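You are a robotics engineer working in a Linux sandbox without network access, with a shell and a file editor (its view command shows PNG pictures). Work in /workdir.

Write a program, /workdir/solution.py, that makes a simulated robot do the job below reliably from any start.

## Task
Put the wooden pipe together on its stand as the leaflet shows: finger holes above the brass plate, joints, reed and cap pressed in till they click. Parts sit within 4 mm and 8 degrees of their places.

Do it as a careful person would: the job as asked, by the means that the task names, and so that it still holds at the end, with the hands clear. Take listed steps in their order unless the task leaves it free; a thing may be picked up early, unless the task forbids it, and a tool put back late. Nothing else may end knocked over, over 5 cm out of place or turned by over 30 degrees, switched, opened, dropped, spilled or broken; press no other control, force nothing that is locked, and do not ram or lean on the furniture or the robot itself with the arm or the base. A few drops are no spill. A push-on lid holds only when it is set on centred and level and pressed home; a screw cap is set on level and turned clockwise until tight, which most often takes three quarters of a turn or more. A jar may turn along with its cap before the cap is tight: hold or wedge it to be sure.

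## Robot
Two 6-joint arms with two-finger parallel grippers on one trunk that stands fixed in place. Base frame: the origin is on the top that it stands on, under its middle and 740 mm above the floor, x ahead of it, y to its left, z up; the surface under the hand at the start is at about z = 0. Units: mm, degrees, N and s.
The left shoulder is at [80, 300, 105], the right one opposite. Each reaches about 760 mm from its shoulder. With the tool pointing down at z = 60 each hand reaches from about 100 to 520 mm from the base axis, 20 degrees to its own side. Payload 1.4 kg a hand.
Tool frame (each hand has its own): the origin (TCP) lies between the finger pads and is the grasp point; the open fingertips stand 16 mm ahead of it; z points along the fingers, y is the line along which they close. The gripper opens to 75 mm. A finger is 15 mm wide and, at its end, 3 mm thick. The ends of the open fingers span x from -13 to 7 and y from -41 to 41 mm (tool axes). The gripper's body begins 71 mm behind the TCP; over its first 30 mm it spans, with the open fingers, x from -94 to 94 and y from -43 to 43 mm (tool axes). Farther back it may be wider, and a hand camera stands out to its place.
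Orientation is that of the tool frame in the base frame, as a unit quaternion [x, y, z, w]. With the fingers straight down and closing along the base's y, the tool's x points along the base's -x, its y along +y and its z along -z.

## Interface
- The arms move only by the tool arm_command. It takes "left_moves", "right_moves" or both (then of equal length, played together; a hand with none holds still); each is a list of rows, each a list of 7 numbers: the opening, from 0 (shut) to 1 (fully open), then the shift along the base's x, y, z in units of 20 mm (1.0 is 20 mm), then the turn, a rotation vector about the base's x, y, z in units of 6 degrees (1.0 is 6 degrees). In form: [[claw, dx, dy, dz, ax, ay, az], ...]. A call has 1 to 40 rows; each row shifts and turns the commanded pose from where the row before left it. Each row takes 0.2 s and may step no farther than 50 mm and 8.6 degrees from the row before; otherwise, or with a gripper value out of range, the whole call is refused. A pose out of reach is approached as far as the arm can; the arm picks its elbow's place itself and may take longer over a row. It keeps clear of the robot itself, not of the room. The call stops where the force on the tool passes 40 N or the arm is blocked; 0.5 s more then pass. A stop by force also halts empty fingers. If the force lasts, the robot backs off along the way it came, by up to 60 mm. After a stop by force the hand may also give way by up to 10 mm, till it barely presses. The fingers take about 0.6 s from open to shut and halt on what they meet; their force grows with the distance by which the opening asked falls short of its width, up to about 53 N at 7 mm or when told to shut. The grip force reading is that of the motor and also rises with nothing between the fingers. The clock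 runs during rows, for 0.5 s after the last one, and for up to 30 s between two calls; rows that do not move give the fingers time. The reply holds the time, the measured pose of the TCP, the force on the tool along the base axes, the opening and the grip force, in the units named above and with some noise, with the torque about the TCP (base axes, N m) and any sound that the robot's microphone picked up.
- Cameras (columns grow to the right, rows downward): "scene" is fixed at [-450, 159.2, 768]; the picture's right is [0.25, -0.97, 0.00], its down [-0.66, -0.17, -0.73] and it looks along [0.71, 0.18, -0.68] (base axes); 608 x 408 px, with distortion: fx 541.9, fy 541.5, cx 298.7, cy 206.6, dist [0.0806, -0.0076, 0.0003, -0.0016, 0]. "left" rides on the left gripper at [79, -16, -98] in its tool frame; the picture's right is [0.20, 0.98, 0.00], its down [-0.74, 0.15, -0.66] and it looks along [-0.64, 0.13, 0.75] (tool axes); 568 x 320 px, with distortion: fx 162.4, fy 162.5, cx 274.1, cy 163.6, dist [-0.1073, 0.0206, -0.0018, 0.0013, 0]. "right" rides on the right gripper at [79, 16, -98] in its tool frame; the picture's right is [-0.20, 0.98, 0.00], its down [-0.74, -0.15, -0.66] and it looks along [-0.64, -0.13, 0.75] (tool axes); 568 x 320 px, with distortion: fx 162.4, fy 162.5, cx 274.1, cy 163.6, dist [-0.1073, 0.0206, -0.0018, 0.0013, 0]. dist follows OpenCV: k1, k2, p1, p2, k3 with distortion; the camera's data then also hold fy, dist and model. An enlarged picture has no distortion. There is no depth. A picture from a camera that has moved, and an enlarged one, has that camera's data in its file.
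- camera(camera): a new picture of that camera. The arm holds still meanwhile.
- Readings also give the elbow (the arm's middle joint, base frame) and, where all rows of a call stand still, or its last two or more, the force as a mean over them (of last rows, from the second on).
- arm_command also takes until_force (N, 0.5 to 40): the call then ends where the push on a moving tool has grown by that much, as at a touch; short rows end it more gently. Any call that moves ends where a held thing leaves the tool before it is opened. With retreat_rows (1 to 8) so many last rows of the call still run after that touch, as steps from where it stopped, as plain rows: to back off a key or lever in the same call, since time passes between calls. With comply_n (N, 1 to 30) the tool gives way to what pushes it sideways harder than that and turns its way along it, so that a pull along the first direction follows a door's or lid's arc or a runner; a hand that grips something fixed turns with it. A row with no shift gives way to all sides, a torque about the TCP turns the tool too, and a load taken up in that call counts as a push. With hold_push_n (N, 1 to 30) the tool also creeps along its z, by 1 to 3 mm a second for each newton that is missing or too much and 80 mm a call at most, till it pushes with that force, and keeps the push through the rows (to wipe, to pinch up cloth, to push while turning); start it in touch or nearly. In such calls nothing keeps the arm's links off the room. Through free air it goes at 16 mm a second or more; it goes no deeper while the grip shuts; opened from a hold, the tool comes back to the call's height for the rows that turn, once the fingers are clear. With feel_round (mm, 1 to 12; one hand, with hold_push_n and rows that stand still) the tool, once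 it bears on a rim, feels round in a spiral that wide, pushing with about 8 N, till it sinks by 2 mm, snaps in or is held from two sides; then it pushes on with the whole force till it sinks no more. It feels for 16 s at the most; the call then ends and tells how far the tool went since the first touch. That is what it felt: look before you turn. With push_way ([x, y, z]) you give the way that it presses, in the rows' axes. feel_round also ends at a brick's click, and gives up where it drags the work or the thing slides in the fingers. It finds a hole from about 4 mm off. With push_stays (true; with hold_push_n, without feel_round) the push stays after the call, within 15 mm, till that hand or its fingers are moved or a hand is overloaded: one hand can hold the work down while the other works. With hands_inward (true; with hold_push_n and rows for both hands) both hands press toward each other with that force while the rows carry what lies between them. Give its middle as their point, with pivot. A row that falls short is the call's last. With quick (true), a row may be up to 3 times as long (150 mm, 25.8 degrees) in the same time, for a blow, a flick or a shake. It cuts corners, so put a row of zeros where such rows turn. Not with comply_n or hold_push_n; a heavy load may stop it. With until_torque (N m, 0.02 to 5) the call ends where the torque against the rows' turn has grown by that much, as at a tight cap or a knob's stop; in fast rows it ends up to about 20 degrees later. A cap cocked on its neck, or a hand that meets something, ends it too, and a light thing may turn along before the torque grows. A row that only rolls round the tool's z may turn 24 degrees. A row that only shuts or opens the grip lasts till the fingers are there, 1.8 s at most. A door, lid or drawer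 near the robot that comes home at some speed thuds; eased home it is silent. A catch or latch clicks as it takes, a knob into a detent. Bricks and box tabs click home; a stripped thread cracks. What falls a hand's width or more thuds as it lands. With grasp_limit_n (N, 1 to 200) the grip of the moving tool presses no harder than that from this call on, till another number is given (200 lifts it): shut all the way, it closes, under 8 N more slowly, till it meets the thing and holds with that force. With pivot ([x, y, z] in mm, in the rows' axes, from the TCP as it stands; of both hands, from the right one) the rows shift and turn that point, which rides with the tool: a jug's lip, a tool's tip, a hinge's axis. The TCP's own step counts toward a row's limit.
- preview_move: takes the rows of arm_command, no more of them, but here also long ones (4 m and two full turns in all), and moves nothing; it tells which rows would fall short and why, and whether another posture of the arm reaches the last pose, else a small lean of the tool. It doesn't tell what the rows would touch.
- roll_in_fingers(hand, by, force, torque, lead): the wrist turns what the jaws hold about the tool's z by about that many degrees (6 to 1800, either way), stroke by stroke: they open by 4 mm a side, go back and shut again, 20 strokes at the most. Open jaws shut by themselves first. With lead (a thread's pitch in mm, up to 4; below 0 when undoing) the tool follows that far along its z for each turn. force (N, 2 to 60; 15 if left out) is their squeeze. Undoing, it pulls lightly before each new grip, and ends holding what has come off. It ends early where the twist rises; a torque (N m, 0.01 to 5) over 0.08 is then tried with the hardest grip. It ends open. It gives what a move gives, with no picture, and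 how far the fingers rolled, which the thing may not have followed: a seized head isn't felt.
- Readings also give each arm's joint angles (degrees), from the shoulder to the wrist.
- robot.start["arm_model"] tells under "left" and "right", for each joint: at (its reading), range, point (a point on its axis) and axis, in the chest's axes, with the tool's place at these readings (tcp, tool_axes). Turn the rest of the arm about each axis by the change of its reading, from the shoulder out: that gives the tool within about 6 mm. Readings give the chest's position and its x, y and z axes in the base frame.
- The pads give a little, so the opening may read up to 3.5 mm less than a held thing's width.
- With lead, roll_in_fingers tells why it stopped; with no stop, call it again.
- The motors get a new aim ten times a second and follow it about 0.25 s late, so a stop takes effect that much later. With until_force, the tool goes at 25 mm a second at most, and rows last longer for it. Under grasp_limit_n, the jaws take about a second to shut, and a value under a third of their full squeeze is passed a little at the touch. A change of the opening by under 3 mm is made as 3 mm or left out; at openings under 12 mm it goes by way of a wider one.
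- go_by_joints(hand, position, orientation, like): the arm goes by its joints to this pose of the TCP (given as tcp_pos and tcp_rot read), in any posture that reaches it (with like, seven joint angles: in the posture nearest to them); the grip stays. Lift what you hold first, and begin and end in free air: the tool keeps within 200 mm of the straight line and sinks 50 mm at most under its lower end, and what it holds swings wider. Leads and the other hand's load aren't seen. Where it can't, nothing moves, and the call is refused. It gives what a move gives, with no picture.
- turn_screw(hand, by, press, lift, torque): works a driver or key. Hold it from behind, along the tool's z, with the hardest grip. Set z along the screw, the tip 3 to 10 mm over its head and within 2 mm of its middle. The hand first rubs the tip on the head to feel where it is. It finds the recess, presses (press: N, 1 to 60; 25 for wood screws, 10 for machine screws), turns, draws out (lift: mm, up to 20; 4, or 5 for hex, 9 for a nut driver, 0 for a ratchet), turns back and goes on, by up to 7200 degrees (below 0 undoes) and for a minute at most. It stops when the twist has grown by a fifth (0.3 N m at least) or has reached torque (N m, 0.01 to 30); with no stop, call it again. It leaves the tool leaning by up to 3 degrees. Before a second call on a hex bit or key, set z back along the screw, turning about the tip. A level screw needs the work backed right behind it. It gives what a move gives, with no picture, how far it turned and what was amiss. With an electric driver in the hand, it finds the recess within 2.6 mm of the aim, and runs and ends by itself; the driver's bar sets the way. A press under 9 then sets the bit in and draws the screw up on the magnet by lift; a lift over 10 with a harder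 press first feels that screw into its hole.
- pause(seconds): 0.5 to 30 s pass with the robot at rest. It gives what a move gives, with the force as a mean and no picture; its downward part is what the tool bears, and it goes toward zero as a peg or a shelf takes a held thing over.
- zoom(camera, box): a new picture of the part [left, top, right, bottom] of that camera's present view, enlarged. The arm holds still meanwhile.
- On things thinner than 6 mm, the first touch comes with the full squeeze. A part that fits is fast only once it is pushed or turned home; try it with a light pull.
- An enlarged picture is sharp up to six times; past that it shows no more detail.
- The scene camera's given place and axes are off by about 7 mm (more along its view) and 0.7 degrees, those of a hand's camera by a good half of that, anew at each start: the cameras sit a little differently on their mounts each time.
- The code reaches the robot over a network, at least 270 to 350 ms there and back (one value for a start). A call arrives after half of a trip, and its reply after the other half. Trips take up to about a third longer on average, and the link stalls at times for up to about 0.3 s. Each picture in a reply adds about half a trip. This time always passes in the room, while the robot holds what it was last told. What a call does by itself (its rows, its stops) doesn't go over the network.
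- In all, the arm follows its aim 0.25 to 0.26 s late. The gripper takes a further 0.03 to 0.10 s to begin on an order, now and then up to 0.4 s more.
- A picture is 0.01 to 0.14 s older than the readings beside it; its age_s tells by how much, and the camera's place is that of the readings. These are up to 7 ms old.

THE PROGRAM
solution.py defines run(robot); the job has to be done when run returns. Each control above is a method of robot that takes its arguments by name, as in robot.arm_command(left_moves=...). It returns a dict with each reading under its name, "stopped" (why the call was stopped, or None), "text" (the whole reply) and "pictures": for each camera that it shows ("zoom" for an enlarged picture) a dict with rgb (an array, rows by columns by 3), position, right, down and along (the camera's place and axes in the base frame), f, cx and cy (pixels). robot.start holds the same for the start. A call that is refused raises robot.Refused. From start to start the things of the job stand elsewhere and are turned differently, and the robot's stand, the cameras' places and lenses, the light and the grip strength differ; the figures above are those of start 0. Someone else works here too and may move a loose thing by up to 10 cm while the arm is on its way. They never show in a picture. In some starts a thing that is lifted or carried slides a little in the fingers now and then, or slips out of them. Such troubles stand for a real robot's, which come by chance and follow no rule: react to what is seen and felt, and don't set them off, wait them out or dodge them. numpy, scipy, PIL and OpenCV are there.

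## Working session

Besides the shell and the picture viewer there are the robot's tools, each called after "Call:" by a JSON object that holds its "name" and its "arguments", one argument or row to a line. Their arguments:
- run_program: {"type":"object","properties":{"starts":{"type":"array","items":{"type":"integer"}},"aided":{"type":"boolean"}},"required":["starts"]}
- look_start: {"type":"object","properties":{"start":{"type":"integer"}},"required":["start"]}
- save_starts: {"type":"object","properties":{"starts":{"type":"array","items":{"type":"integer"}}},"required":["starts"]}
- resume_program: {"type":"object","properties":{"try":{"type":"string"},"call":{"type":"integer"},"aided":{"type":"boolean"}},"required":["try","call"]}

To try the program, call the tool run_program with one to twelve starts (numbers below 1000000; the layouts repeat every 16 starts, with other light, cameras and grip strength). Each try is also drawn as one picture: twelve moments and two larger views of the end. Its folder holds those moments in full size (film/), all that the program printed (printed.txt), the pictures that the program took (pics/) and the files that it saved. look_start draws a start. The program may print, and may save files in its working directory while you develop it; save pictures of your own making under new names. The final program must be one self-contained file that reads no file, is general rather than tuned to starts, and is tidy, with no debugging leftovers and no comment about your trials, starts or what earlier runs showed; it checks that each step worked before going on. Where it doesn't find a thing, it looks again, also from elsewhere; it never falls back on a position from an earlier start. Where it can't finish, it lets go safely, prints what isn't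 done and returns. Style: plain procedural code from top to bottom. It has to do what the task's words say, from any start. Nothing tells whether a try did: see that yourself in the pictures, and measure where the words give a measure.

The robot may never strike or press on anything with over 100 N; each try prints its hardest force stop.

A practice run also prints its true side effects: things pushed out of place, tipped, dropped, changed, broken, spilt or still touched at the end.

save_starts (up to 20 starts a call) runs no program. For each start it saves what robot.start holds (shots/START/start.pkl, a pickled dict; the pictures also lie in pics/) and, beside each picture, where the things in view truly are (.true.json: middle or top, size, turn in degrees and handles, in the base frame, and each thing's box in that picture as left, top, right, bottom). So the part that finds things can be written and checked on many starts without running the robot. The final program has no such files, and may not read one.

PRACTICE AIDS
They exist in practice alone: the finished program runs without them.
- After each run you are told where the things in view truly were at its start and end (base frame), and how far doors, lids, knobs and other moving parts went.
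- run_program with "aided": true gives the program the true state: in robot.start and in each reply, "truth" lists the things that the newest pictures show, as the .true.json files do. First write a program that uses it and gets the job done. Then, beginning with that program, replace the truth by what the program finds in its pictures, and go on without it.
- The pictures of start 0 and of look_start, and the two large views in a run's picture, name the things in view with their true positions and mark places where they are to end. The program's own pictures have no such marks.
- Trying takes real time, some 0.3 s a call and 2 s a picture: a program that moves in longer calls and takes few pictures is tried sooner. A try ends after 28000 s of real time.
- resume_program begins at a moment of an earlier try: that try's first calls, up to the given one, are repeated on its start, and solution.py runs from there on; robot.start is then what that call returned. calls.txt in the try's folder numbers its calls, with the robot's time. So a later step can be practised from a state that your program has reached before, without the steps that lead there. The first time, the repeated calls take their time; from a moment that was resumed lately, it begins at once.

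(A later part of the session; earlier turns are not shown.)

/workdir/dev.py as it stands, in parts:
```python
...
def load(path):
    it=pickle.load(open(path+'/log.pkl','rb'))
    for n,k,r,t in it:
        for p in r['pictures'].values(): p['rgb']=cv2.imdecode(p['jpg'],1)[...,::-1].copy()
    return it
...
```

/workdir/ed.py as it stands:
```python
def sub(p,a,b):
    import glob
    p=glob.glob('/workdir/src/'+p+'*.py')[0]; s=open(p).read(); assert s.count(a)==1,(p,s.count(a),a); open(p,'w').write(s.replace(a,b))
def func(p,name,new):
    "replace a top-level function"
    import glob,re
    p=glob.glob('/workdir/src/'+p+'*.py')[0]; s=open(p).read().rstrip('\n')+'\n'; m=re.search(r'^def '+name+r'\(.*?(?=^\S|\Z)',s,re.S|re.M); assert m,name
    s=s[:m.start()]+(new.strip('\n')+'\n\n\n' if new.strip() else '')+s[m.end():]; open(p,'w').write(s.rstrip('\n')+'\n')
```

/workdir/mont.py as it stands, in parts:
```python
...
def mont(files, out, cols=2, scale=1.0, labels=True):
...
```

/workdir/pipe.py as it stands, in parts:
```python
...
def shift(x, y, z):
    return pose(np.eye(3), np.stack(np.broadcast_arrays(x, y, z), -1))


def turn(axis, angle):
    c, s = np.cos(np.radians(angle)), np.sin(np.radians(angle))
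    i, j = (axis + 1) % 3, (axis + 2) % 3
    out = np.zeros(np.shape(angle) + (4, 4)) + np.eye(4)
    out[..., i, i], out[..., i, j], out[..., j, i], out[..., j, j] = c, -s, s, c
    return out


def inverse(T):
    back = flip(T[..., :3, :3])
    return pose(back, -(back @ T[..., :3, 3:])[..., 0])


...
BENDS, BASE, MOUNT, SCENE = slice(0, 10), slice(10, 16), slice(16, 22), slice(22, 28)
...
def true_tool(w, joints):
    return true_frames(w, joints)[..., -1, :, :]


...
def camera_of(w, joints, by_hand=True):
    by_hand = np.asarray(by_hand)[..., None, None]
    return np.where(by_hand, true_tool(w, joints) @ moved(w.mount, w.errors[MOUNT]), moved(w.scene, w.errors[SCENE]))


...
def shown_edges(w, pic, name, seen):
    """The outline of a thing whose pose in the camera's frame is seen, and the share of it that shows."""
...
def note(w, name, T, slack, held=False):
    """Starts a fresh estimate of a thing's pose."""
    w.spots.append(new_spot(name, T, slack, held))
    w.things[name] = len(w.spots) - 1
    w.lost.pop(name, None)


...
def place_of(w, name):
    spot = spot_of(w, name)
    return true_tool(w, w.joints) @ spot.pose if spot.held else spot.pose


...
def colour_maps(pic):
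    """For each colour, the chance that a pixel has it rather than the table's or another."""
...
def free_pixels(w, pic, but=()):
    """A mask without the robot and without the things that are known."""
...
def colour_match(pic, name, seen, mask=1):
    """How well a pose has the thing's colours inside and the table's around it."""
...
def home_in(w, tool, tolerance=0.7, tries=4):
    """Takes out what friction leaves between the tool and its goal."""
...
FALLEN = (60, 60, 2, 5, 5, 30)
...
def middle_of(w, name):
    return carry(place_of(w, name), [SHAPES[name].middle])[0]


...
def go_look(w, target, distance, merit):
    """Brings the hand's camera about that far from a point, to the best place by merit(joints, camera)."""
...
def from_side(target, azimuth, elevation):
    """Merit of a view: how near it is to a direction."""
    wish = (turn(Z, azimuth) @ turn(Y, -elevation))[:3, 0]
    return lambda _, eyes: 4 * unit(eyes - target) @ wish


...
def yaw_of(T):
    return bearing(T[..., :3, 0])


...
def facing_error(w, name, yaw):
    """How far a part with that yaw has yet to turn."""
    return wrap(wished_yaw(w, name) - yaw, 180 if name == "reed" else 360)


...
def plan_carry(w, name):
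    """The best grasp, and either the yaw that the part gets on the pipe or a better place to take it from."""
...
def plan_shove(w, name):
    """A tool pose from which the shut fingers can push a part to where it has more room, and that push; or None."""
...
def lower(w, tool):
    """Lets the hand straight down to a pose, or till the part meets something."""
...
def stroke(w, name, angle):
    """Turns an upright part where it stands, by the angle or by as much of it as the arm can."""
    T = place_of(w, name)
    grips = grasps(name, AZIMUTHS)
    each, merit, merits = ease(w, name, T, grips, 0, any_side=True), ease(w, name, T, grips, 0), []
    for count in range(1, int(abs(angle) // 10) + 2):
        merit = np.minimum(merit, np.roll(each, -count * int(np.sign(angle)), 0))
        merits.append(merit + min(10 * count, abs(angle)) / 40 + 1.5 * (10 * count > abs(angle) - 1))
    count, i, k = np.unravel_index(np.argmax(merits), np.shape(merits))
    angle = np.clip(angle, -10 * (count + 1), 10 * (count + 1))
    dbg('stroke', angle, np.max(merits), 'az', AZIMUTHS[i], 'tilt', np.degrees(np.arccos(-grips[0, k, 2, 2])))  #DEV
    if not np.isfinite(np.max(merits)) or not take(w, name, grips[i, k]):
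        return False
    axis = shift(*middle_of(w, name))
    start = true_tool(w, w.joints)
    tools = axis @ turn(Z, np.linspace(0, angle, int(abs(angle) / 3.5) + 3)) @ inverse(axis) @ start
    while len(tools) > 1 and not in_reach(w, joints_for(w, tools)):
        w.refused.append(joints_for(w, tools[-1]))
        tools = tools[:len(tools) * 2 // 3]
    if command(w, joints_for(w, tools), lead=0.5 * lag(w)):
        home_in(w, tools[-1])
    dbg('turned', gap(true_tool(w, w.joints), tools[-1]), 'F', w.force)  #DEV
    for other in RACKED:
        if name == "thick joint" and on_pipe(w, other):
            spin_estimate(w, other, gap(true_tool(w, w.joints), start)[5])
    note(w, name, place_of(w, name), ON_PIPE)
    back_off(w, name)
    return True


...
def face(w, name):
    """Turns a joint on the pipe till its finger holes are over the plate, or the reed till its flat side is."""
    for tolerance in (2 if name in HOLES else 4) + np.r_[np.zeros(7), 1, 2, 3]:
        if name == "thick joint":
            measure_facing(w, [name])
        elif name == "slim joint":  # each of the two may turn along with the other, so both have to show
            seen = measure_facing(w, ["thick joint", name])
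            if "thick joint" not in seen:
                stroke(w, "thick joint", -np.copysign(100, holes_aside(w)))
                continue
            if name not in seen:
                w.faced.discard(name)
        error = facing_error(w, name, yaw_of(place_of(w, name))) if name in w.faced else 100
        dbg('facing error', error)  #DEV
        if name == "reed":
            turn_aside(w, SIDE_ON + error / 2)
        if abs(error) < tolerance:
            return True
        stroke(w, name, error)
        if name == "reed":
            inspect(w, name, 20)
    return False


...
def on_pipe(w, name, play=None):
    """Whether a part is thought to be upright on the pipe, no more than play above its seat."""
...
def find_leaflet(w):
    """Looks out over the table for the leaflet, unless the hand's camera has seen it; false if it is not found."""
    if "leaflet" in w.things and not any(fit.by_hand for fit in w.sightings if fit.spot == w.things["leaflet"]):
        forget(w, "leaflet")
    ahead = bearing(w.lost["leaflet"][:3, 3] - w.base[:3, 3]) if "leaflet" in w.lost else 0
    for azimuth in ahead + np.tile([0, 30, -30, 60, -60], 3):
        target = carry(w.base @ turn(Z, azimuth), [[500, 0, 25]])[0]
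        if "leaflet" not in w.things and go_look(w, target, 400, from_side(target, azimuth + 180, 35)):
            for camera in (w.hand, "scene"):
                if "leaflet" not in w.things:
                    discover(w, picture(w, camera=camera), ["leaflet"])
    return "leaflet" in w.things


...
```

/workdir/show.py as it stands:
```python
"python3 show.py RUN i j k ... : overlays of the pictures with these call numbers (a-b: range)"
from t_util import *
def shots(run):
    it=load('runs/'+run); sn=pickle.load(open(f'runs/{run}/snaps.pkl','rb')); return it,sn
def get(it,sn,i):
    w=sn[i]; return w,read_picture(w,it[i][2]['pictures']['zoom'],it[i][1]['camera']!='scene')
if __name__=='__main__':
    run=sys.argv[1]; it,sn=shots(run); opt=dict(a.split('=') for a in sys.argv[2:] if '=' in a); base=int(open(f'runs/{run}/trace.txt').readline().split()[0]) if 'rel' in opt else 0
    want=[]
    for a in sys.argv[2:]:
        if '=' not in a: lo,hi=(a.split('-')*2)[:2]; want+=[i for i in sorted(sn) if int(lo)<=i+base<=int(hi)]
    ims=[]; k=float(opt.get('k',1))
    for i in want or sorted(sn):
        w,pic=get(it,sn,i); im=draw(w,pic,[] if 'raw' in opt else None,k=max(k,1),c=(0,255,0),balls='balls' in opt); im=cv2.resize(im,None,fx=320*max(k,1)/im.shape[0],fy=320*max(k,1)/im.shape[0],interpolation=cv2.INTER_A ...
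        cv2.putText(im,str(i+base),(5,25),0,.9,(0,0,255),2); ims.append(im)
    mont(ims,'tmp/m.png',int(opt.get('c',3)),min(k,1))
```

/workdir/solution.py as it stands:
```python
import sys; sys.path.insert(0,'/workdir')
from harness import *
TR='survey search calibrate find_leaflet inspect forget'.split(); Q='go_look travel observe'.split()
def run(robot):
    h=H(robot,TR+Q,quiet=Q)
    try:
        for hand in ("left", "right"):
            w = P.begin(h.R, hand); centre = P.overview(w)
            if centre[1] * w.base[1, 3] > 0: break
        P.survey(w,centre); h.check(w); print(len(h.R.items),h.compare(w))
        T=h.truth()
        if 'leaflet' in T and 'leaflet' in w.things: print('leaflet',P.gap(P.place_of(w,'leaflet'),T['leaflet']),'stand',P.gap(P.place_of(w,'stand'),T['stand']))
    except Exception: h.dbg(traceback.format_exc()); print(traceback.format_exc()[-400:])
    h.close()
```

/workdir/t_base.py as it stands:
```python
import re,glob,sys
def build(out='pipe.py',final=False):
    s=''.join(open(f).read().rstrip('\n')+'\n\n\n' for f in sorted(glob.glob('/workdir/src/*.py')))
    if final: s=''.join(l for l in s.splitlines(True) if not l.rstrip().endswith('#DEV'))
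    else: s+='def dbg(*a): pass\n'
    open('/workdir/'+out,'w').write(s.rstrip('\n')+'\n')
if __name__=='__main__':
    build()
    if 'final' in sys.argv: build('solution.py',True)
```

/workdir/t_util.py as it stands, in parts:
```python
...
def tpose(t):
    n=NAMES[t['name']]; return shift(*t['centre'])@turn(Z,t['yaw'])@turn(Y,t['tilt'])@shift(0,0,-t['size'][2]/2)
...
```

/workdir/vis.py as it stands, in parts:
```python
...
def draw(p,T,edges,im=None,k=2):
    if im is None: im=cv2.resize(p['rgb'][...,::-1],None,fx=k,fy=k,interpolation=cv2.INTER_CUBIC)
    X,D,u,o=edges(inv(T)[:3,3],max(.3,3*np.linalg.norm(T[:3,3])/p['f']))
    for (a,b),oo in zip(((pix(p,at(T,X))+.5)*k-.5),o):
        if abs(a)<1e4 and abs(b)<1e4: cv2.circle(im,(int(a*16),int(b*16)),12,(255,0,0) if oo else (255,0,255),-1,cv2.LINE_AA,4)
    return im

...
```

Call:
{"name": "run_program", "arguments": {
  "starts": [69,64,238,254,256,270,272,280,49,59,66,7],
  "aided": true
}}

```text
start 69: the program ran to its end; ended at 184 s after 95 calls; force stops 0; side effects: none; picture: runs/029_start69/film.png
truly, at the start (base frame, mm): pipe stand middle [222.0, -395.0, 34.0], turned 1.0 degrees; pipe bell middle [367.0, -245.0, 32.0], turned -37.0 degrees; wide ferrule middle [16.0, -134.0, 6.0], turned 84.0 degrees; narrow ferrule middle [260.0, -251.0, 6.0], turned 77.0 degrees; thick pipe joint middle [463.0, -549.0, 15.0], turned 77.0 degrees; slim pipe joint middle [526.0, -494.0, 61.0], turned -77.0 degrees; cane reed middle [569.0, -533.0, 33.0], turned -42.0 degrees; reed cap middle [415.0, -319.0, 12.0], turned 160.0 degrees; joint rack middle [526.0, -494.0, 12.0], turned -42.0 degrees; leaflet middle [499.0, -82.0, 133.0], turned -61.0 degrees
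truly, at the end (base frame, mm): pipe stand middle [222.0, -395.0, 34.0], turned 1.0 degrees; pipe bell middle [367.0, -245.0, 32.0], turned -37.0 degrees; wide ferrule middle [16.0, -134.0, 6.0], turned 84.0 degrees; narrow ferrule middle [260.0, -251.0, 6.0], turned 77.0 degrees; thick pipe joint middle [463.0, -549.0, 15.0], turned 77.0 degrees; slim pipe joint middle [526.0, -494.0, 61.0], turned -77.0 degrees; cane reed middle [569.0, -533.0, 33.0], turned -42.0 degrees; reed cap middle [415.0, -319.0, 12.0], turned 160.0 degrees; leaflet middle [499.0, -82.0, 133.0], turned -61.0 degrees
96 leafl 1.3/-0.5 t0 y0|stand 0.9/0.4 t0 y0|rack 0.2/-0.1 t0 y0|bell 0.5/0.1 t0|wide  1.4/-0.1 t0|thick 1.8/-0.1 t87|narro 0.8/-0.0 t0|slim  0.3/-0.7 t0|reed 0.8/-0.2 t0 y179|cap 0.5/-0.2 t1
leaflet [-6.0 -0.6 -0.5  0.0  0.0 -0.3] stand [-7.5  1.9  0.4  0.1 -0.4 -0.1]

start 64: the program ran to its end; ended at 165 s after 101 calls; force stops 0; side effects: none; picture: runs/029_start64/film.png
truly, at the start (base frame, mm): pipe stand middle [430.0, 289.0, 34.0], turned 40.0 degrees; pipe bell middle [302.0, 468.0, 32.0], turned -152.0 degrees; wide ferrule middle [255.0, 394.0, 6.0], turned -4.0 degrees; narrow ferrule middle [210.0, 272.0, 6.0], turned 60.0 degrees; thick pipe joint middle [327.0, 345.0, 15.0], turned -47.0 degrees; slim pipe joint middle [88.0, 158.0, 61.0], turned 173.0 degrees; cane reed middle [37.0, 131.0, 33.0], turned -152.0 degrees; reed cap middle [310.0, 110.0, 12.0], turned -37.0 degrees; leaflet middle [549.0, 69.0, 133.0], turned -137.0 degrees; joint rack middle [88.0, 158.0, 12.0], turned -152.0 degrees
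truly, at the end (base frame, mm): pipe stand middle [430.0, 289.0, 34.0], turned 40.0 degrees; pipe bell middle [302.0, 468.0, 32.0], turned -152.0 degrees; wide ferrule middle [255.0, 394.0, 6.0], turned -4.0 degrees; narrow ferrule middle [210.0, 272.0, 6.0], turned 60.0 degrees; thick pipe joint middle [327.0, 345.0, 15.0], turned -47.0 degrees; slim pipe joint middle [88.0, 158.0, 61.0], turned 173.0 degrees; cane reed middle [37.0, 131.0, 33.0], turned -152.0 degrees; reed cap middle [310.0, 110.0, 12.0], turned -37.0 degrees; joint rack middle [88.0, 158.0, 12.0], turned -152.0 degrees; leaflet middle [549.0, 69.0, 133.0], turned -137.0 degrees
102 leafl 3.4/-0.5 t0 y-0|stand 0.1/0.3 t0 y-0|rack 0.7/-0.1 t0 y-180|bell 0.5/0.2 t0|wide  0.7/-0.1 t0|thick 0.3/-0.4 t87|narro 0.5/-0.0 t0|slim  0.9/-0.5 t0|reed 1.2/-0.4 t0 y179|cap 3.6/-0.1 t177
leaflet [-11.6   2.5  -0.5   0.1   0.1  -0.3] stand [-14.8   1.2   0.3   0.1  -0.3  -0.0]

start 238: the program ran to its end; ended at 138 s after 75 calls; force stops 0; side effects: none; picture: runs/029_start238/film.png
truly, at the start (base frame, mm): pipe stand middle [277.0, -123.0, 34.0], turned 94.0 degrees; pipe bell middle [94.0, -68.0, 32.0], turned -125.0 degrees; wide ferrule middle [251.0, -316.0, 6.0], turned -153.0 degrees; narrow ferrule middle [141.0, -241.0, 6.0], turned 40.0 degrees; thick pipe joint middle [371.0, -267.0, 15.0], turned 102.0 degrees; slim pipe joint middle [266.0, -487.0, 61.0], turned -96.0 degrees; cane reed middle [295.0, -537.0, 33.0], turned -61.0 degrees; reed cap middle [194.0, -222.0, 12.0], turned 139.0 degrees; joint rack middle [266.0, -487.0, 12.0], turned -61.0 degrees; leaflet middle [476.0, -16.0, 133.0], turned -46.0 degrees
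truly, at the end (base frame, mm): pipe stand middle [277.0, -123.0, 34.0], turned 94.0 degrees; pipe bell middle [94.0, -68.0, 32.0], turned -125.0 degrees; wide ferrule middle [251.0, -316.0, 6.0], turned -153.0 degrees; thick pipe joint middle [371.0, -267.0, 15.0], turned 102.0 degrees; slim pipe joint middle [266.0, -487.0, 61.0], turned -96.0 degrees; cane reed middle [295.0, -537.0, 33.0], turned -61.0 degrees; reed cap middle [194.0, -222.0, 12.0], turned 139.0 degrees; joint rack middle [266.0, -487.0, 12.0], turned -61.0 degrees; leaflet middle [476.0, -16.0, 133.0], turned -46.0 degrees
76 leafl 9.5/-0.5 t0 y-1|stand 0.5/0.5 t0 y-0|rack 0.9/0.0 t0 y-180|bell 0.9/0.0 t0|wide  0.2/-0.3 t0|thick 0.3/-0.3 t88|narro 0.5/-0.0 t0|slim  0.1/-0.5 t0|reed 1.8/-0.3 t0 y-179|cap 0.4/-0.1 t0
leaflet [-12.4  10.6  -0.5  -0.1  -0.1  -0.7] stand [-8.3  1.8  0.5  0.2  0.1  0.1]

start 254: the program ran to its end; ended at 131 s after 69 calls; force stops 0; side effects: none; picture: runs/029_start254/film.png
truly, at the start (base frame, mm): pipe stand middle [277.0, -123.0, 34.0], turned 94.0 degrees; pipe bell middle [94.0, -68.0, 32.0], turned -125.0 degrees; wide ferrule middle [251.0, -316.0, 6.0], turned -153.0 degrees; narrow ferrule middle [141.0, -241.0, 6.0], turned 40.0 degrees; thick pipe joint middle [371.0, -267.0, 15.0], turned 102.0 degrees; slim pipe joint middle [266.0, -487.0, 61.0], turned -96.0 degrees; cane reed middle [295.0, -537.0, 33.0], turned -61.0 degrees; reed cap middle [194.0, -222.0, 12.0], turned 139.0 degrees; joint rack middle [266.0, -487.0, 12.0], turned -61.0 degrees; leaflet middle [476.0, -16.0, 133.0], turned -46.0 degrees
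truly, at the end (base frame, mm): pipe stand middle [277.0, -123.0, 34.0], turned 94.0 degrees; pipe bell middle [94.0, -68.0, 32.0], turned -125.0 degrees; wide ferrule middle [251.0, -316.0, 6.0], turned -153.0 degrees; narrow ferrule middle [141.0, -241.0, 6.0], turned 40.0 degrees; thick pipe joint middle [371.0, -267.0, 15.0], turned 102.0 degrees; slim pipe joint middle [266.0, -487.0, 61.0], turned -96.0 degrees; cane reed middle [295.0, -537.0, 33.0], turned -61.0 degrees; reed cap middle [194.0, -222.0, 12.0], turned 139.0 degrees; joint rack middle [266.0, -487.0, 12.0], turned -61.0 degrees; leaflet middle [476.0, -16.0, 133.0], turned -46.0 degrees
70 leafl 2.5/-0.5 t0 y-0|stand 0.9/0.4 t0 y-0|rack 1.0/-0.0 t0 y-179|bell 1.0/0.1 t0|wide  0.2/-0.1 t0|thick 0.4/-0.4 t87|narro 0.3/-0.2 t0|slim  0.6/-0.3 t0|reed 1.5/-0.4 t0 y179|cap 1.0/-0.1 t0
leaflet [-11.8   1.9  -0.5  -0.2   0.0   0.0] stand [-11.7  -0.5   0.4   0.0  -0.2   0.1]

start 256: the program ran to its end; ended at 135 s after 72 calls; force stops 0; side effects: none; picture: runs/029_start256/film.png
truly, at the start (base frame, mm): pipe stand middle [430.0, 289.0, 34.0], turned 40.0 degrees; pipe bell middle [302.0, 468.0, 32.0], turned -152.0 degrees; wide ferrule middle [255.0, 394.0, 6.0], turned -4.0 degrees; narrow ferrule middle [210.0, 272.0, 6.0], turned 60.0 degrees; thick pipe joint middle [327.0, 345.0, 15.0], turned -47.0 degrees; slim pipe joint middle [88.0, 158.0, 61.0], turned 173.0 degrees; cane reed middle [37.0, 131.0, 33.0], turned -152.0 degrees; reed cap middle [310.0, 110.0, 12.0], turned -37.0 degrees; leaflet middle [549.0, 69.0, 133.0], turned -137.0 degrees; joint rack middle [88.0, 158.0, 12.0], turned -152.0 degrees
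truly, at the end (base frame, mm): pipe stand middle [430.0, 289.0, 34.0], turned 40.0 degrees; pipe bell middle [302.0, 468.0, 32.0], turned -152.0 degrees; wide ferrule middle [255.0, 394.0, 6.0], turned -4.0 degrees; narrow ferrule middle [210.0, 272.0, 6.0], turned 60.0 degrees; thick pipe joint middle [327.0, 345.0, 15.0], turned -47.0 degrees; slim pipe joint middle [88.0, 158.0, 61.0], turned 173.0 degrees; cane reed middle [37.0, 131.0, 33.0], turned -152.0 degrees; reed cap middle [310.0, 110.0, 12.0], turned -37.0 degrees; joint rack middle [88.0, 158.0, 12.0], turned -152.0 degrees; leaflet middle [549.0, 69.0, 133.0], turned -137.0 degrees
73 leafl 2.8/-0.5 t0 y0|stand 0.3/0.2 t0 y-0|rack 0.2/0.0 t0 y0|bell 0.6/0.2 t0|wide  0.6/-0.1 t0|thick 0.7/-0.3 t87|narro 0.2/-0.0 t0|slim  0.7/-0.6 t0|reed 0.4/-0.3 t0 y-0|cap 1.6/-0.1 t1
leaflet [-4.8 -0.8 -0.5  0.2  0.0 -0.1] stand [-6.7 -2.1  0.2  0.2 -0.1 -0.4]

start 270: the program ran to its end; ended at 132 s after 72 calls; force stops 0; side effects: none; picture: runs/029_start270/film.png
truly, at the start (base frame, mm): pipe stand middle [277.0, -123.0, 34.0], turned 94.0 degrees; pipe bell middle [94.0, -68.0, 32.0], turned -125.0 degrees; wide ferrule middle [251.0, -316.0, 6.0], turned -153.0 degrees; narrow ferrule middle [141.0, -241.0, 6.0], turned 40.0 degrees; thick pipe joint middle [371.0, -267.0, 15.0], turned 102.0 degrees; slim pipe joint middle [266.0, -487.0, 61.0], turned -96.0 degrees; cane reed middle [295.0, -537.0, 33.0], turned -61.0 degrees; reed cap middle [194.0, -222.0, 12.0], turned 139.0 degrees; joint rack middle [266.0, -487.0, 12.0], turned -61.0 degrees; leaflet middle [476.0, -16.0, 133.0], turned -46.0 degrees
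truly, at the end (base frame, mm): pipe stand middle [277.0, -123.0, 34.0], turned 94.0 degrees; pipe bell middle [94.0, -68.0, 32.0], turned -125.0 degrees; wide ferrule middle [251.0, -316.0, 6.0], turned -153.0 degrees; narrow ferrule middle [141.0, -241.0, 6.0], turned 40.0 degrees; thick pipe joint middle [371.0, -267.0, 15.0], turned 102.0 degrees; slim pipe joint middle [266.0, -487.0, 61.0], turned -96.0 degrees; cane reed middle [295.0, -537.0, 33.0], turned -61.0 degrees; reed cap middle [194.0, -222.0, 12.0], turned 139.0 degrees; joint rack middle [266.0, -487.0, 12.0], turned -61.0 degrees; leaflet middle [476.0, -16.0, 133.0], turned -46.0 degrees
73 leafl 1.9/-0.5 t0 y-0|stand 0.2/0.2 t0 y-0|rack 1.2/0.0 t0 y-179|bell 0.8/0.1 t0|wide  0.6/-0.1 t0|thick 0.8/-0.2 t88|narro 1.2/-0.2 t0|slim  0.6/-0.4 t0|reed 1.4/-0.5 t0 y-5|cap 0.7/0.0 t2
leaflet [-4.6  1.7 -0.5 -0.3 -0.0  0.1] stand [-3.9 -1.1  0.2  0.2 -0.1  0.1]

start 272: the program ran to its end; ended at 140 s after 80 calls; force stops 0; side effects: none; picture: runs/029_start272/film.png
truly, at the start (base frame, mm): pipe stand middle [430.0, 289.0, 34.0], turned 40.0 degrees; pipe bell middle [302.0, 468.0, 32.0], turned -152.0 degrees; wide ferrule middle [255.0, 394.0, 6.0], turned -4.0 degrees; narrow ferrule middle [210.0, 272.0, 6.0], turned 60.0 degrees; thick pipe joint middle [327.0, 345.0, 15.0], turned -47.0 degrees; slim pipe joint middle [88.0, 158.0, 61.0], turned 173.0 degrees; cane reed middle [37.0, 131.0, 33.0], turned -152.0 degrees; reed cap middle [310.0, 110.0, 12.0], turned -37.0 degrees; leaflet middle [549.0, 69.0, 133.0], turned -137.0 degrees; joint rack middle [88.0, 158.0, 12.0], turned -152.0 degrees
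truly, at the end (base frame, mm): pipe stand middle [430.0, 289.0, 34.0], turned 40.0 degrees; pipe bell middle [302.0, 468.0, 32.0], turned -152.0 degrees; wide ferrule middle [255.0, 394.0, 6.0], turned -4.0 degrees; narrow ferrule middle [210.0, 272.0, 6.0], turned 60.0 degrees; thick pipe joint middle [327.0, 345.0, 15.0], turned -47.0 degrees; slim pipe joint middle [88.0, 158.0, 61.0], turned 173.0 degrees; cane reed middle [37.0, 131.0, 33.0], turned -152.0 degrees; reed cap middle [310.0, 110.0, 12.0], turned -37.0 degrees; joint rack middle [88.0, 158.0, 12.0], turned -152.0 degrees; leaflet middle [549.0, 69.0, 133.0], turned -137.0 degrees
81 leafl 1.5/-0.5 t0 y-0|stand 1.0/0.4 t0 y-0|rack 0.3/-0.0 t0 y180|bell 0.6/0.1 t0|wide  0.4/0.0 t0|thick 0.3/-0.6 t86|narro 0.4/0.0 t0|slim  0.7/-0.4 t0|reed 0.9/-0.3 t0 y-1|cap 0.8/-0.1 t0
leaflet [-3.6  3.5 -0.5  0.0  0.1 -0.1] stand [-6.2  2.4  0.4  0.2 -0.0 -0.3]

start 280: the program ran to its end; ended at 99 s after 54 calls; force stops 0; side effects: none; picture: runs/029_start280/film.png
truly, at the start (base frame, mm): pipe stand middle [299.0, -243.0, 34.0], turned 28.0 degrees; pipe bell middle [201.0, -113.0, 32.0], turned -172.0 degrees; wide ferrule middle [148.0, -184.0, 6.0], turned 116.0 degrees; narrow ferrule middle [355.0, -99.0, 6.0], turned -47.0 degrees; thick pipe joint middle [197.0, -354.0, 15.0], turned 101.0 degrees; slim pipe joint middle [379.0, -453.0, 61.0], turned -78.0 degrees; cane reed middle [422.0, -493.0, 33.0], turned -43.0 degrees; reed cap middle [313.0, -575.0, 12.0], turned 156.0 degrees; joint rack middle [379.0, -453.0, 12.0], turned -43.0 degrees; leaflet middle [560.0, -63.0, 133.0], turned -44.0 degrees
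truly, at the end (base frame, mm): pipe stand middle [299.0, -243.0, 34.0], turned 28.0 degrees; pipe bell middle [201.0, -113.0, 32.0], turned -172.0 degrees; wide ferrule middle [148.0, -184.0, 6.0], turned 116.0 degrees; narrow ferrule middle [355.0, -99.0, 6.0], turned -47.0 degrees; thick pipe joint middle [197.0, -354.0, 15.0], turned 101.0 degrees; slim pipe joint middle [379.0, -453.0, 61.0], turned -78.0 degrees; cane reed middle [422.0, -493.0, 33.0], turned -43.0 degrees; reed cap middle [313.0, -575.0, 12.0], turned 156.0 degrees; joint rack middle [379.0, -453.0, 12.0], turned -43.0 degrees; leaflet middle [560.0, -63.0, 133.0], turned -44.0 degrees
55 leafl 1.9/-0.5 t0 y-1|stand 0.6/0.2 t0 y-0|rack 1.3/0.1 t0 y-180|bell 1.8/0.1 t0|wide  2.9/0.0 t0|thick 0.5/-0.2 t86|narro 3.7/-0.1 t0|slim  0.8/-0.5 t0|reed 0.8/-0.5 t0 y179|cap 0.7/-0.1 t0
leaflet [16.4 -1.8 -0.5 -0.1 -0.0 -1.0] stand [14.0 -0.9  0.2 -0.2 -0.2 -0.3]

start 49: the program ran to its end; ended at 146 s after 75 calls; force stops 0; side effects: none; picture: runs/029_start49/film.png
truly, at the start (base frame, mm): pipe stand middle [402.0, 575.0, 34.0], turned 90.0 degrees; pipe bell middle [368.0, 230.0, 32.0], turned -168.0 degrees; wide ferrule middle [572.0, 417.0, 6.0], turned 179.0 degrees; narrow ferrule middle [145.0, 347.0, 6.0], turned -37.0 degrees; thick pipe joint middle [236.0, 436.0, 15.0], turned 35.0 degrees; slim pipe joint middle [138.0, 113.0, 61.0], turned -147.0 degrees; reed cap middle [237.0, 293.0, 12.0], turned -134.0 degrees; leaflet middle [524.0, 63.0, 133.0], turned -138.0 degrees; joint rack middle [138.0, 113.0, 12.0], turned -112.0 degrees
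truly, at the end (base frame, mm): pipe stand middle [402.0, 575.0, 34.0], turned 90.0 degrees; pipe bell middle [368.0, 230.0, 32.0], turned -168.0 degrees; wide ferrule middle [572.0, 417.0, 6.0], turned 179.0 degrees; narrow ferrule middle [145.0, 347.0, 6.0], turned -37.0 degrees; thick pipe joint middle [236.0, 436.0, 15.0], turned 35.0 degrees; slim pipe joint middle [138.0, 113.0, 61.0], turned -147.0 degrees; reed cap middle [237.0, 293.0, 12.0], turned -134.0 degrees; joint rack middle [138.0, 113.0, 12.0], turned -112.0 degrees; leaflet middle [524.0, 63.0, 133.0], turned -138.0 degrees
76 leafl 4.4/-0.5 t0 y0|stand 2.3/0.2 t0 y0|rack 1.8/0.3 t0 y179|bell 0.8/-0.2 t0|wide  0.9/-0.0 t0|thick 0.8/-0.2 t87|narro 1.1/0.1 t0|slim  1.0/-0.4 t0|reed 1.1/-0.6 t0 y179|cap 0.1/-0.2 t1
leaflet [ 2.5 -8.0 -0.5 -0.0 -0.0 -0.1] stand [ 6.9 -1.0  0.2  0.3 -0.3  0.1]

start 59: the program ran to its end; ended at 78 s after 37 calls; force stops 0; side effects: none; picture: runs/029_start59/film.png
truly, at the start (base frame, mm): pipe stand middle [312.0, -284.0, 34.0], turned -49.0 degrees; pipe bell middle [260.0, -458.0, 32.0], turned -112.0 degrees; wide ferrule middle [155.0, -102.0, 6.0], turned -134.0 degrees; narrow ferrule middle [188.0, -312.0, 6.0], turned 113.0 degrees; thick pipe joint middle [606.0, -427.0, 15.0], turned 114.0 degrees; slim pipe joint middle [448.0, -529.0, 61.0], turned -87.0 degrees; reed cap middle [349.0, -546.0, 12.0], turned 132.0 degrees; joint rack middle [448.0, -529.0, 12.0], turned -52.0 degrees; leaflet middle [449.0, -70.0, 133.0], turned -60.0 degrees
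truly, at the end (base frame, mm): pipe stand middle [312.0, -284.0, 34.0], turned -49.0 degrees; pipe bell middle [260.0, -458.0, 32.0], turned -112.0 degrees; wide ferrule middle [155.0, -102.0, 6.0], turned -134.0 degrees; narrow ferrule middle [188.0, -312.0, 6.0], turned 113.0 degrees; thick pipe joint middle [606.0, -427.0, 15.0], turned 114.0 degrees; slim pipe joint middle [448.0, -529.0, 61.0], turned -87.0 degrees; cane reed middle [484.0, -574.0, 33.0], turned -52.0 degrees; reed cap middle [349.0, -546.0, 12.0], turned 132.0 degrees; joint rack middle [448.0, -529.0, 12.0], turned -52.0 degrees; leaflet middle [449.0, -70.0, 133.0], turned -60.0 degrees
38 leafl 18.0/-0.5 t0 y-0|stand 1.8/0.3 t0 y0|rack 0.6/-0.0 t0 y180|bell 0.4/-0.1 t0|wide  2.1/-0.1 t0|thick 0.6/-0.1 t11|narro 0.8/-0.0 t0|slim  2.7/-0.6 t0|reed 2.1/-0.4 t0 y-1|cap 1.1/-0.1 t0
leaflet [  2.4 -17.6  -0.5  -0.0   0.0  -0.2] stand [ 1.8  0.7  0.3 -0.2 -0.3  0.5]

start 66: the program ran to its end; ended at 195 s after 96 calls; force stops 0; side effects: none; picture: runs/029_start66/film.png
truly, at the start (base frame, mm): pipe stand middle [388.0, 554.0, 34.0], turned 116.0 degrees; pipe bell middle [550.0, 459.0, 32.0], turned -20.0 degrees; wide ferrule middle [571.0, 596.0, 6.0], turned -138.0 degrees; narrow ferrule middle [312.0, 202.0, 6.0], turned -99.0 degrees; thick pipe joint middle [290.0, 420.0, 15.0], turned -110.0 degrees; slim pipe joint middle [135.0, 110.0, 61.0], turned -179.0 degrees; cane reed middle [88.0, 76.0, 33.0], turned -144.0 degrees; reed cap middle [223.0, 392.0, 12.0], turned -126.0 degrees; leaflet middle [453.0, 61.0, 133.0], turned -124.0 degrees; joint rack middle [135.0, 110.0, 12.0], turned -144.0 degrees
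truly, at the end (base frame, mm): pipe stand middle [388.0, 554.0, 34.0], turned 116.0 degrees; pipe bell middle [550.0, 459.0, 32.0], turned -20.0 degrees; wide ferrule middle [571.0, 596.0, 6.0], turned -138.0 degrees; narrow ferrule middle [312.0, 202.0, 6.0], turned -99.0 degrees; thick pipe joint middle [290.0, 420.0, 15.0], turned -110.0 degrees; slim pipe joint middle [135.0, 110.0, 61.0], turned -179.0 degrees; cane reed middle [88.0, 76.0, 33.0], turned -144.0 degrees; reed cap middle [223.0, 392.0, 12.0], turned -126.0 degrees; joint rack middle [135.0, 110.0, 12.0], turned -144.0 degrees; leaflet middle [453.0, 61.0, 133.0], turned -124.0 degrees
97 leafl 4.2/-0.5 t0 y-0|stand 0.0/0.4 t0 y-0|rack 1.1/0.1 t1 y180|bell 1.1/0.1 t0|wide  0.2/-0.2 t0|thick 1.0/-0.4 t89|narro 0.3/-0.2 t0|slim  0.7/-0.5 t0|reed 1.0/-0.3 t0 y-2|cap 0.8/0.0 t0
leaflet [12.1  1.5 -0.5  0.0 -0.0  0.0] stand [ 7.5 -0.1  0.4 -0.0 -0.3 -0.0]

start 7: the program ran to its end; ended at 101 s after 45 calls; force stops 0; side effects: none; picture: runs/029_start7/film.png
truly, at the start (base frame, mm): pipe stand middle [344.0, -194.0, 34.0], turned 119.0 degrees; pipe bell middle [287.0, -377.0, 32.0], turned -31.0 degrees; wide ferrule middle [134.0, -80.0, 6.0], turned -75.0 degrees; narrow ferrule middle [341.0, -525.0, 6.0], turned -126.0 degrees; thick pipe joint middle [189.0, -473.0, 15.0], turned 93.0 degrees; slim pipe joint middle [490.0, -494.0, 61.0], turned -93.0 degrees; cane reed middle [521.0, -543.0, 33.0], turned -58.0 degrees; reed cap middle [218.0, -261.0, 12.0], turned -92.0 degrees; joint rack middle [490.0, -494.0, 12.0], turned -58.0 degrees; leaflet middle [515.0, -68.0, 133.0], turned -46.0 degrees
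truly, at the end (base frame, mm): pipe stand middle [344.0, -194.0, 34.0], turned 119.0 degrees; pipe bell middle [287.0, -377.0, 32.0], turned -31.0 degrees; wide ferrule middle [134.0, -80.0, 6.0], turned -75.0 degrees; narrow ferrule middle [341.0, -525.0, 6.0], turned -126.0 degrees; thick pipe joint middle [189.0, -473.0, 15.0], turned 93.0 degrees; slim pipe joint middle [490.0, -494.0, 61.0], turned -93.0 degrees; cane reed middle [521.0, -543.0, 33.0], turned -58.0 degrees; reed cap middle [218.0, -261.0, 12.0], turned -92.0 degrees; joint rack middle [490.0, -494.0, 12.0], turned -58.0 degrees; leaflet middle [515.0, -68.0, 133.0], turned -46.0 degrees
46 leafl 1.8/-0.5 t0 y-1|stand 0.5/0.2 t0 y-0|rack 0.5/-0.0 t0 y-180|bell 0.3/-0.1 t0|wide  0.3/-0.0 t0|thick 0.9/-0.0 t88|narro 0.2/-0.0 t0|slim  0.7/-0.5 t0|reed 1.1/-0.5 t0 y-5|cap 0.5/-0.1 t1
leaflet [-1.6 -4.1 -0.6 -0.1  0.1 -1.1] stand [-2.5 -4.5  0.2 -0.1 -0.1 -0.6]
```

```bash
cd /workdir; for r in runs/029_*; do echo "== $(basename $r)"; awk '/find_leaflet/{c=1} /search\(\{/{c=0} c&&/seek leaf|go_look|forget|calibrate|find_leaf/' $r/trace.txt | cut -c1-110 | head -8; grep -c "forget" $r/trace.txt; done; grep "seek leaflet" runs/029_start59/trace.txt runs/029_start238/trace.txt | cut -c1-140; grep observe runs/029_start59/trace.txt | cut -c1-150
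```

```text
== 029_start238
  27   58.3   find_leaflet()
  27   58.3   calibrate()
  29   64.1     go_look([ 269.2 -121.1   34.6],260,fn) -> True
  32   68.6     go_look([ 269.1 -121.3   34.7],260,fn) -> True
  35   74.5     go_look([ 269.2 -121.2   34.7],260,fn) -> True
  38   78.0     go_look([ 269.0 -121.2   34.8],260,fn) -> True
  41   82.2     go_look([ 269.1 -121.2   34.8],260,fn) -> True
  44   89.1     go_look([ 269.2 -121.1   34.8],260,fn) -> True
0
== 029_start254
  27   57.3   find_leaflet()
  27   57.3   calibrate()
  29   67.0     go_look([ 265.0 -123.7   34.8],260,fn) -> True
  32   70.4     go_look([ 265.0 -123.8   34.9],260,fn) -> True
  35   74.4     go_look([ 265.0 -123.8   34.9],260,fn) -> True
  38   77.2     go_look([ 265.0 -123.7   34.9],260,fn) -> True
  41   80.8     go_look([ 265.0 -123.8   34.9],260,fn) -> True
  44   84.8     go_look([ 265.1 -123.7   34.9],260,fn) -> True
0
== 029_start256
  26   56.8   find_leaflet()
  26   56.8   calibrate()
  28   63.8     go_look([422.9 286.5  34.6],260,fn) -> True
  31   67.7     go_look([423.0 286.6  34.6],260,fn) -> True
  34   71.3     go_look([423.1 286.6  34.6],260,fn) -> True
  37   74.8     go_look([423.1 286.7  34.7],260,fn) -> True
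  40   78.7     go_look([423.1 286.7  34.7],260,fn) -> True
  43   82.0     go_look([423.1 286.7  34.7],260,fn) -> True
0
== 029_start270
  27   60.2   find_leaflet()
  27   60.2   calibrate()
  29   65.5     go_look([ 273.0 -124.0   34.7],260,fn) -> True
  32   72.0     go_look([ 273.1 -124.0   34.7],260,fn) -> True
  35   75.5     go_look([ 273.0 -124.1   34.7],260,fn) -> True
  38   78.8     go_look([ 272.9 -124.3   34.7],260,fn) -> True
  41   83.8     go_look([ 272.9 -124.4   34.7],260,fn) -> True
  44   87.9     go_look([ 273.0 -124.3   34.7],260,fn) -> True
0
== 029_start272
  26   55.8   find_leaflet()
  26   55.8   calibrate()
  28   63.6     go_look([423.3 291.6  34.7],260,fn) -> True
  31   67.7     go_look([423.4 291.5  34.7],260,fn) -> True
  34   70.4     go_look([423.2 291.5  34.8],260,fn) -> True
  37   74.7     go_look([423.2 291.5  34.8],260,fn) -> True
  40   78.0     go_look([423.4 291.4  34.8],260,fn) -> True
  43   81.0     go_look([423.4 291.4  34.8],260,fn) -> True
0
== 029_start280
  27   56.4   find_leaflet()
0
== 029_start49
  26   56.8   find_leaflet()
  26   56.8     forget(leaflet)
  28   65.7     go_look([509.1  80.2 130.0],400,fn) -> True
  29   65.7     seek leaflet 0.92 0.46 0.23 0.33 0.77 T[578.8 -43.4   0.0]
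  30   65.7     seek leaflet 2.08 0.87 0.63 0.83 1.00 T[526.3  54.8   0.0]
1
== 029_start59
  27   58.6   find_leaflet()
  27   58.6     forget(leaflet)
  29   63.5     go_look([505.8 -73.6 130.0],400,fn) -> True
  30   63.5     seek leaflet 0.66 0.28 0.15 0.33 0.84 T[610.1 -39.7   0.0]
  31   63.5     seek leaflet 1.96 0.86 0.57 0.76 1.00 T[452.3 -77.4   0.0]
1
== 029_start64
  26   59.6   find_leaflet()
  26   59.6   calibrate()
  28   67.1     go_look([415.0 290.3  34.7],260,fn) -> True
  31   69.7     go_look([415.1 290.3  34.7],260,fn) -> True
  34   74.0     go_look([415.1 290.3  34.7],260,fn) -> True
  37   78.2     go_look([415.2 290.1  34.7],260,fn) -> True
  40   80.9     go_look([415.3 290.3  34.7],260,fn) -> True
  43   83.9     go_look([415.2 290.1  34.7],260,fn) -> True
1
== 029_start66
  26   55.8   find_leaflet()
  26   55.8     forget(leaflet)
  28   64.1     go_look([483.7  34.6 130.0],400,fn) -> True
  29   64.1     seek leaflet 1.24 0.63 0.34 0.39 0.70 T[557.6 198.5   0.0]
  30   64.1     seek leaflet 1.95 0.86 0.58 0.73 1.00 T[459.4  52.3   0.0]
1
== 029_start69
  27   52.8   find_leaflet()
  29   60.2     go_look([ 560.0 -300.0  130.0],400,fn) -> True
  30   60.2     seek leaflet 1.98 0.85 0.69 0.63 0.61 T[490.7 -81.2   0.0]
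  30   60.2   calibrate()
  32   64.3     go_look([ 214.4 -393.5   34.6],260,fn) -> True
  35   68.2     go_look([ 214.4 -393.8   34.7],260,fn) -> True
  38   72.6     go_look([ 214.5 -393.6   34.7],260,fn) -> True
  41   76.2     go_look([ 214.5 -393.7   34.7],260,fn) -> True
0
== 029_start7
  27   58.9   find_leaflet()
0
runs/029_start59/trace.txt:   1    0.0 seek leaflet 2.07 0.89 0.58 0.86 1.00 T[ 455.0 -107.5    0.0]
runs/029_start59/trace.txt:   2    0.0 seek leaflet 2.07 0.90 0.58 0.83 1.00 T[ 453.2 -128.3    0.0]
runs/029_start59/trace.txt:  30   63.5     seek leaflet 0.66 0.28 0.15 0.33 0.84 T[610.1 -39.7   0.0]
runs/029_start59/trace.txt:  31   63.5     seek leaflet 1.96 0.86 0.57 0.76 1.00 T[452.3 -77.4   0.0]
runs/029_start238/trace.txt:   1    0.0 seek leaflet 0.75 0.40 0.15 0.29 0.62 T[521.8 -27.3   0.0]
runs/029_start238/trace.txt:   2    0.0 seek leaflet 0.99 0.53 0.24 0.31 0.62 T[446.5  88.2   0.0]
runs/029_start238/trace.txt:   9   21.2     seek leaflet 1.45 0.67 0.46 0.46 0.66 T[462.6  -5.0   0.0]
   6   12.4     observe(<pic>) -> [stand]
   9   20.8     observe(<pic>) -> [stand,rack,thick joint,bell,cap]
  12   27.9     observe(<pic>) -> [stand,thick joint]
  15   34.1     observe(<pic>) -> [stand,thick joint]
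  18   40.6     observe(<pic>) -> [stand,thick joint]
  21   47.1     observe(<pic>) -> [stand,rack,thick joint,slim joint,bell,cap]
  24   54.4     observe(<pic>) -> [stand,wide ferrule,narrow ferrule]
  27   58.6     observe(<pic>) -> [stand,rack,thick joint,slim joint]
```

```bash
cd /workdir; cat > t_l2.py <<'E'
from show import *
ims=[]
for run,i in (('029_start49',29),('029_start59',30),('029_start66',29)):
    it,sn=shots(run); w,pic=get(it,sn,i); T=w.lost['leaflet']; C=camera_of(w,pic.joints,True)
    t=next(x for n,k,r,_ in it for x in r.get('truth') or [] if x['name']=='leaflet'); T=tpose(t)
    im=draw(w,pic,['leaflet'],seen=inverse(C)@T,c=(0,255,0)); m=colour_maps(pic)
    print(colour_match(pic,'leaflet',inverse(C)@T,free_pixels(w,pic)),shown_edges(w,pic,'leaflet',inverse(C)@T)[2])
    ims+=[im,(np.dstack([m['white'],m['white'],m['table']])*free_pixels(w,pic)[...,None]*255).astype(np.uint8)]
mont(ims,'tmp/m.png',2,1)
E
OMP_NUM_THREADS=1 python3 t_l2.py
```

```text
Traceback (most recent call last):
  File "/workdir/t_l2.py", line 4, in <module>
    it,sn=shots(run); w,pic=get(it,sn,i); T=w.lost['leaflet']; C=camera_of(w,pic.joints,True)
                                            ~~~~~~^^^^^^^^^^^
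KeyError: 'leaflet'
```

View /workdir/tmp/m.png

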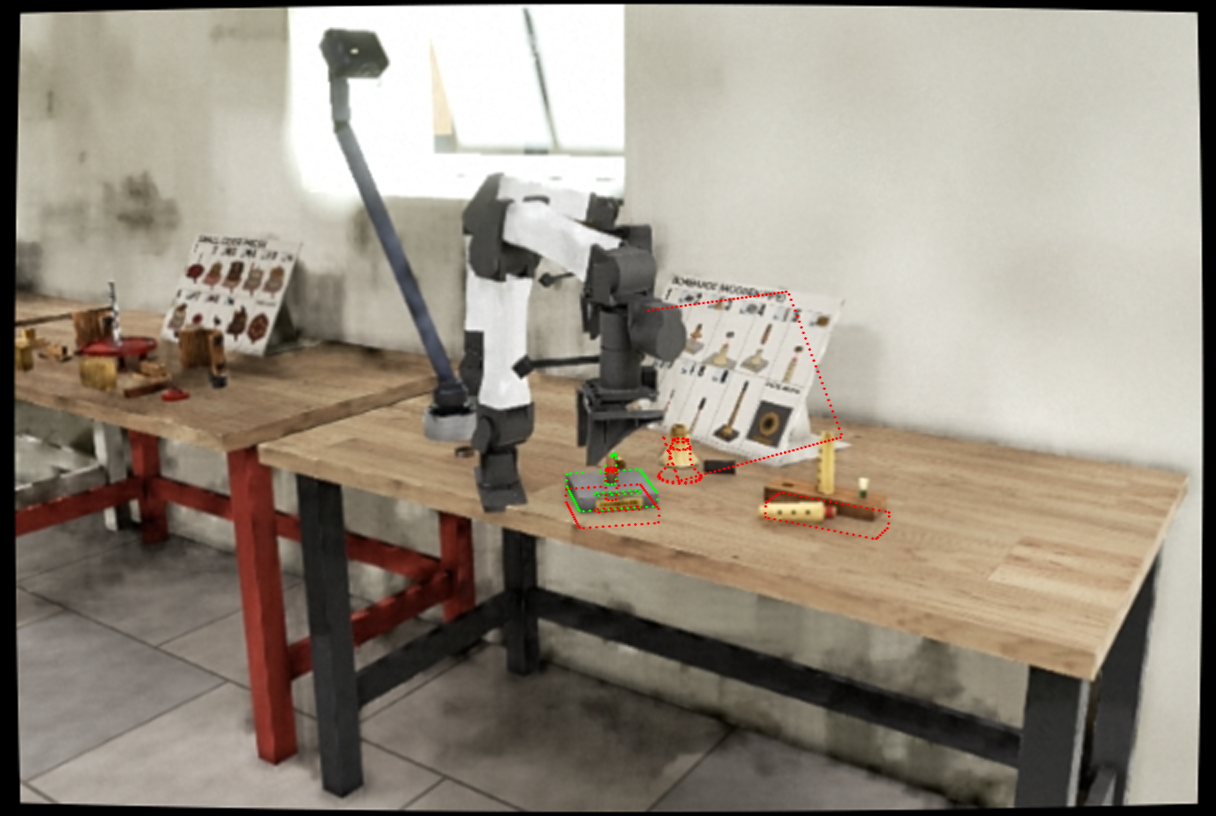

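```bash
cd /workdir; sed -i "s/ T=w.lost\['leaflet'\];//" t_l2.py; OMP_NUM_THREADS=1 python3 t_l2.py
```

```text
0.220304 0.3353658536585366
0.17736724 0.4146341463414634
0.41216552 0.6036585365853658
```

View /workdir/tmp/m.png

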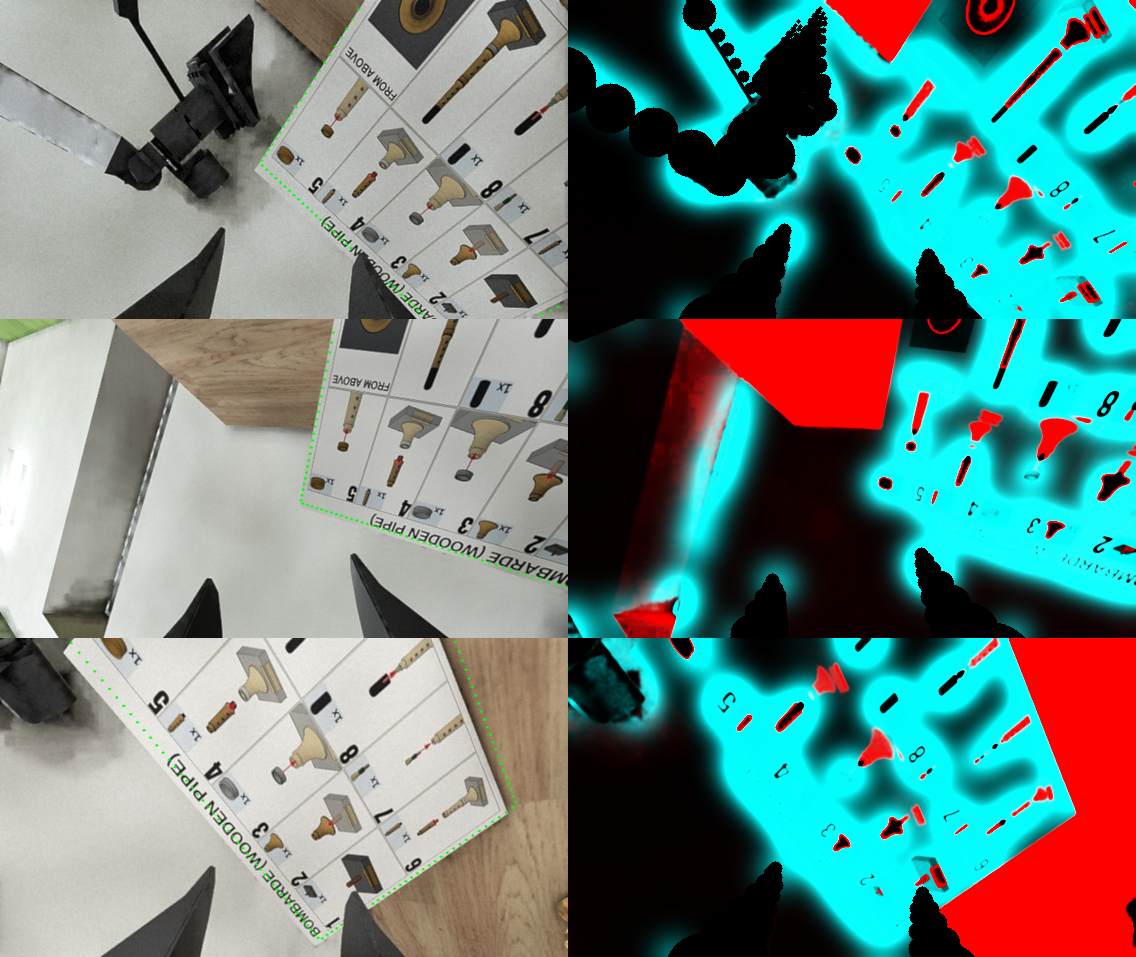

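```bash
cd /workdir; python3 - <<'E'
from ed import *
sub('z_','go_look(w, target, 400, from_side(target, azimuth + 180, 35))','go_look(w, target, 500, from_side(target, azimuth + 180, 45))')
sub('m_','''    axis = shift(*middle_of(w, name))
    start = true_tool(w, w.joints)
    tools = axis @ turn(Z, np.linspace(0, angle, int(abs(angle) / 3.5) + 3)) @ inverse(axis) @ start
''','''    axis, start = shift(*middle_of(w, name)), true_tool(w, w.joints)
    lift = shift(0, 0, 5 * (name == "slim joint" and on_pipe(w, name)))  # so that it does not take the pipe along
    tools = lift @ axis @ turn(Z, np.linspace(0, angle, int(abs(angle) / 3.5) + 3)) @ inverse(axis) @ start
''')
sub('m_','''        home_in(w, tools[-1])
''','''        home_in(w, tools[-1])
        if lift[2, 3]:
            lower(w, inverse(lift) @ tools[-1])
''')
sub('m_','''            if name not in seen:
                w.faced.discard(name)
''','''            if name not in seen and abs(facing_error(w, name, yaw_of(place_of(w, name)))) < 30:
                w.faced.discard(name)
''')
E
python3 t_base.py; python3 t_lint.py; cat > t_ped.py <<'E'
from t_util import *
import pipe; pipe.dbg=lambda *a: print(*[x[:3,3] if isinstance(x,np.ndarray) and x.shape==(4,4) else x for x in a])
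w=pickle.load(open('runs/027_start71/w_1073.pkl','rb')); it=pickle.load(open('runs/027_start71/log.pkl','rb'))
t=[x for n,k,r,_ in it for x in r.get('truth') or [] if x['name']=='reed cap'][-1]; print(t, w.errors[BASE])
T=shift(*w.errors[BASE][:2],0)@tpose(t); note(w,'cap',T,FALLEN); w.refused=[]
print(plan_carry(w,'cap')); print(plan_shove(w,'cap'))
E
OMP_NUM_THREADS=1 python3 t_ped.py
```

```text
unused globals {'run'}
unused attr prior
[] 2132 lines False False
{'name': 'reed cap', 'centre': [113.0, -253.0, 12.0], 'size': [24.0, 24.0, 53.0], 'yaw': -178.0, 'tilt': 90, 'foot_top_z': [-4.0, 28.0]} [ 9.3  1.5  1.1  0.0 -1.3  0.0]
plan cap -inf pick -inf put -inf spin 0.0 az 5 tilt 0.0 roll 0 h [24 -2  8  0] feasible 0 153
None
None
```

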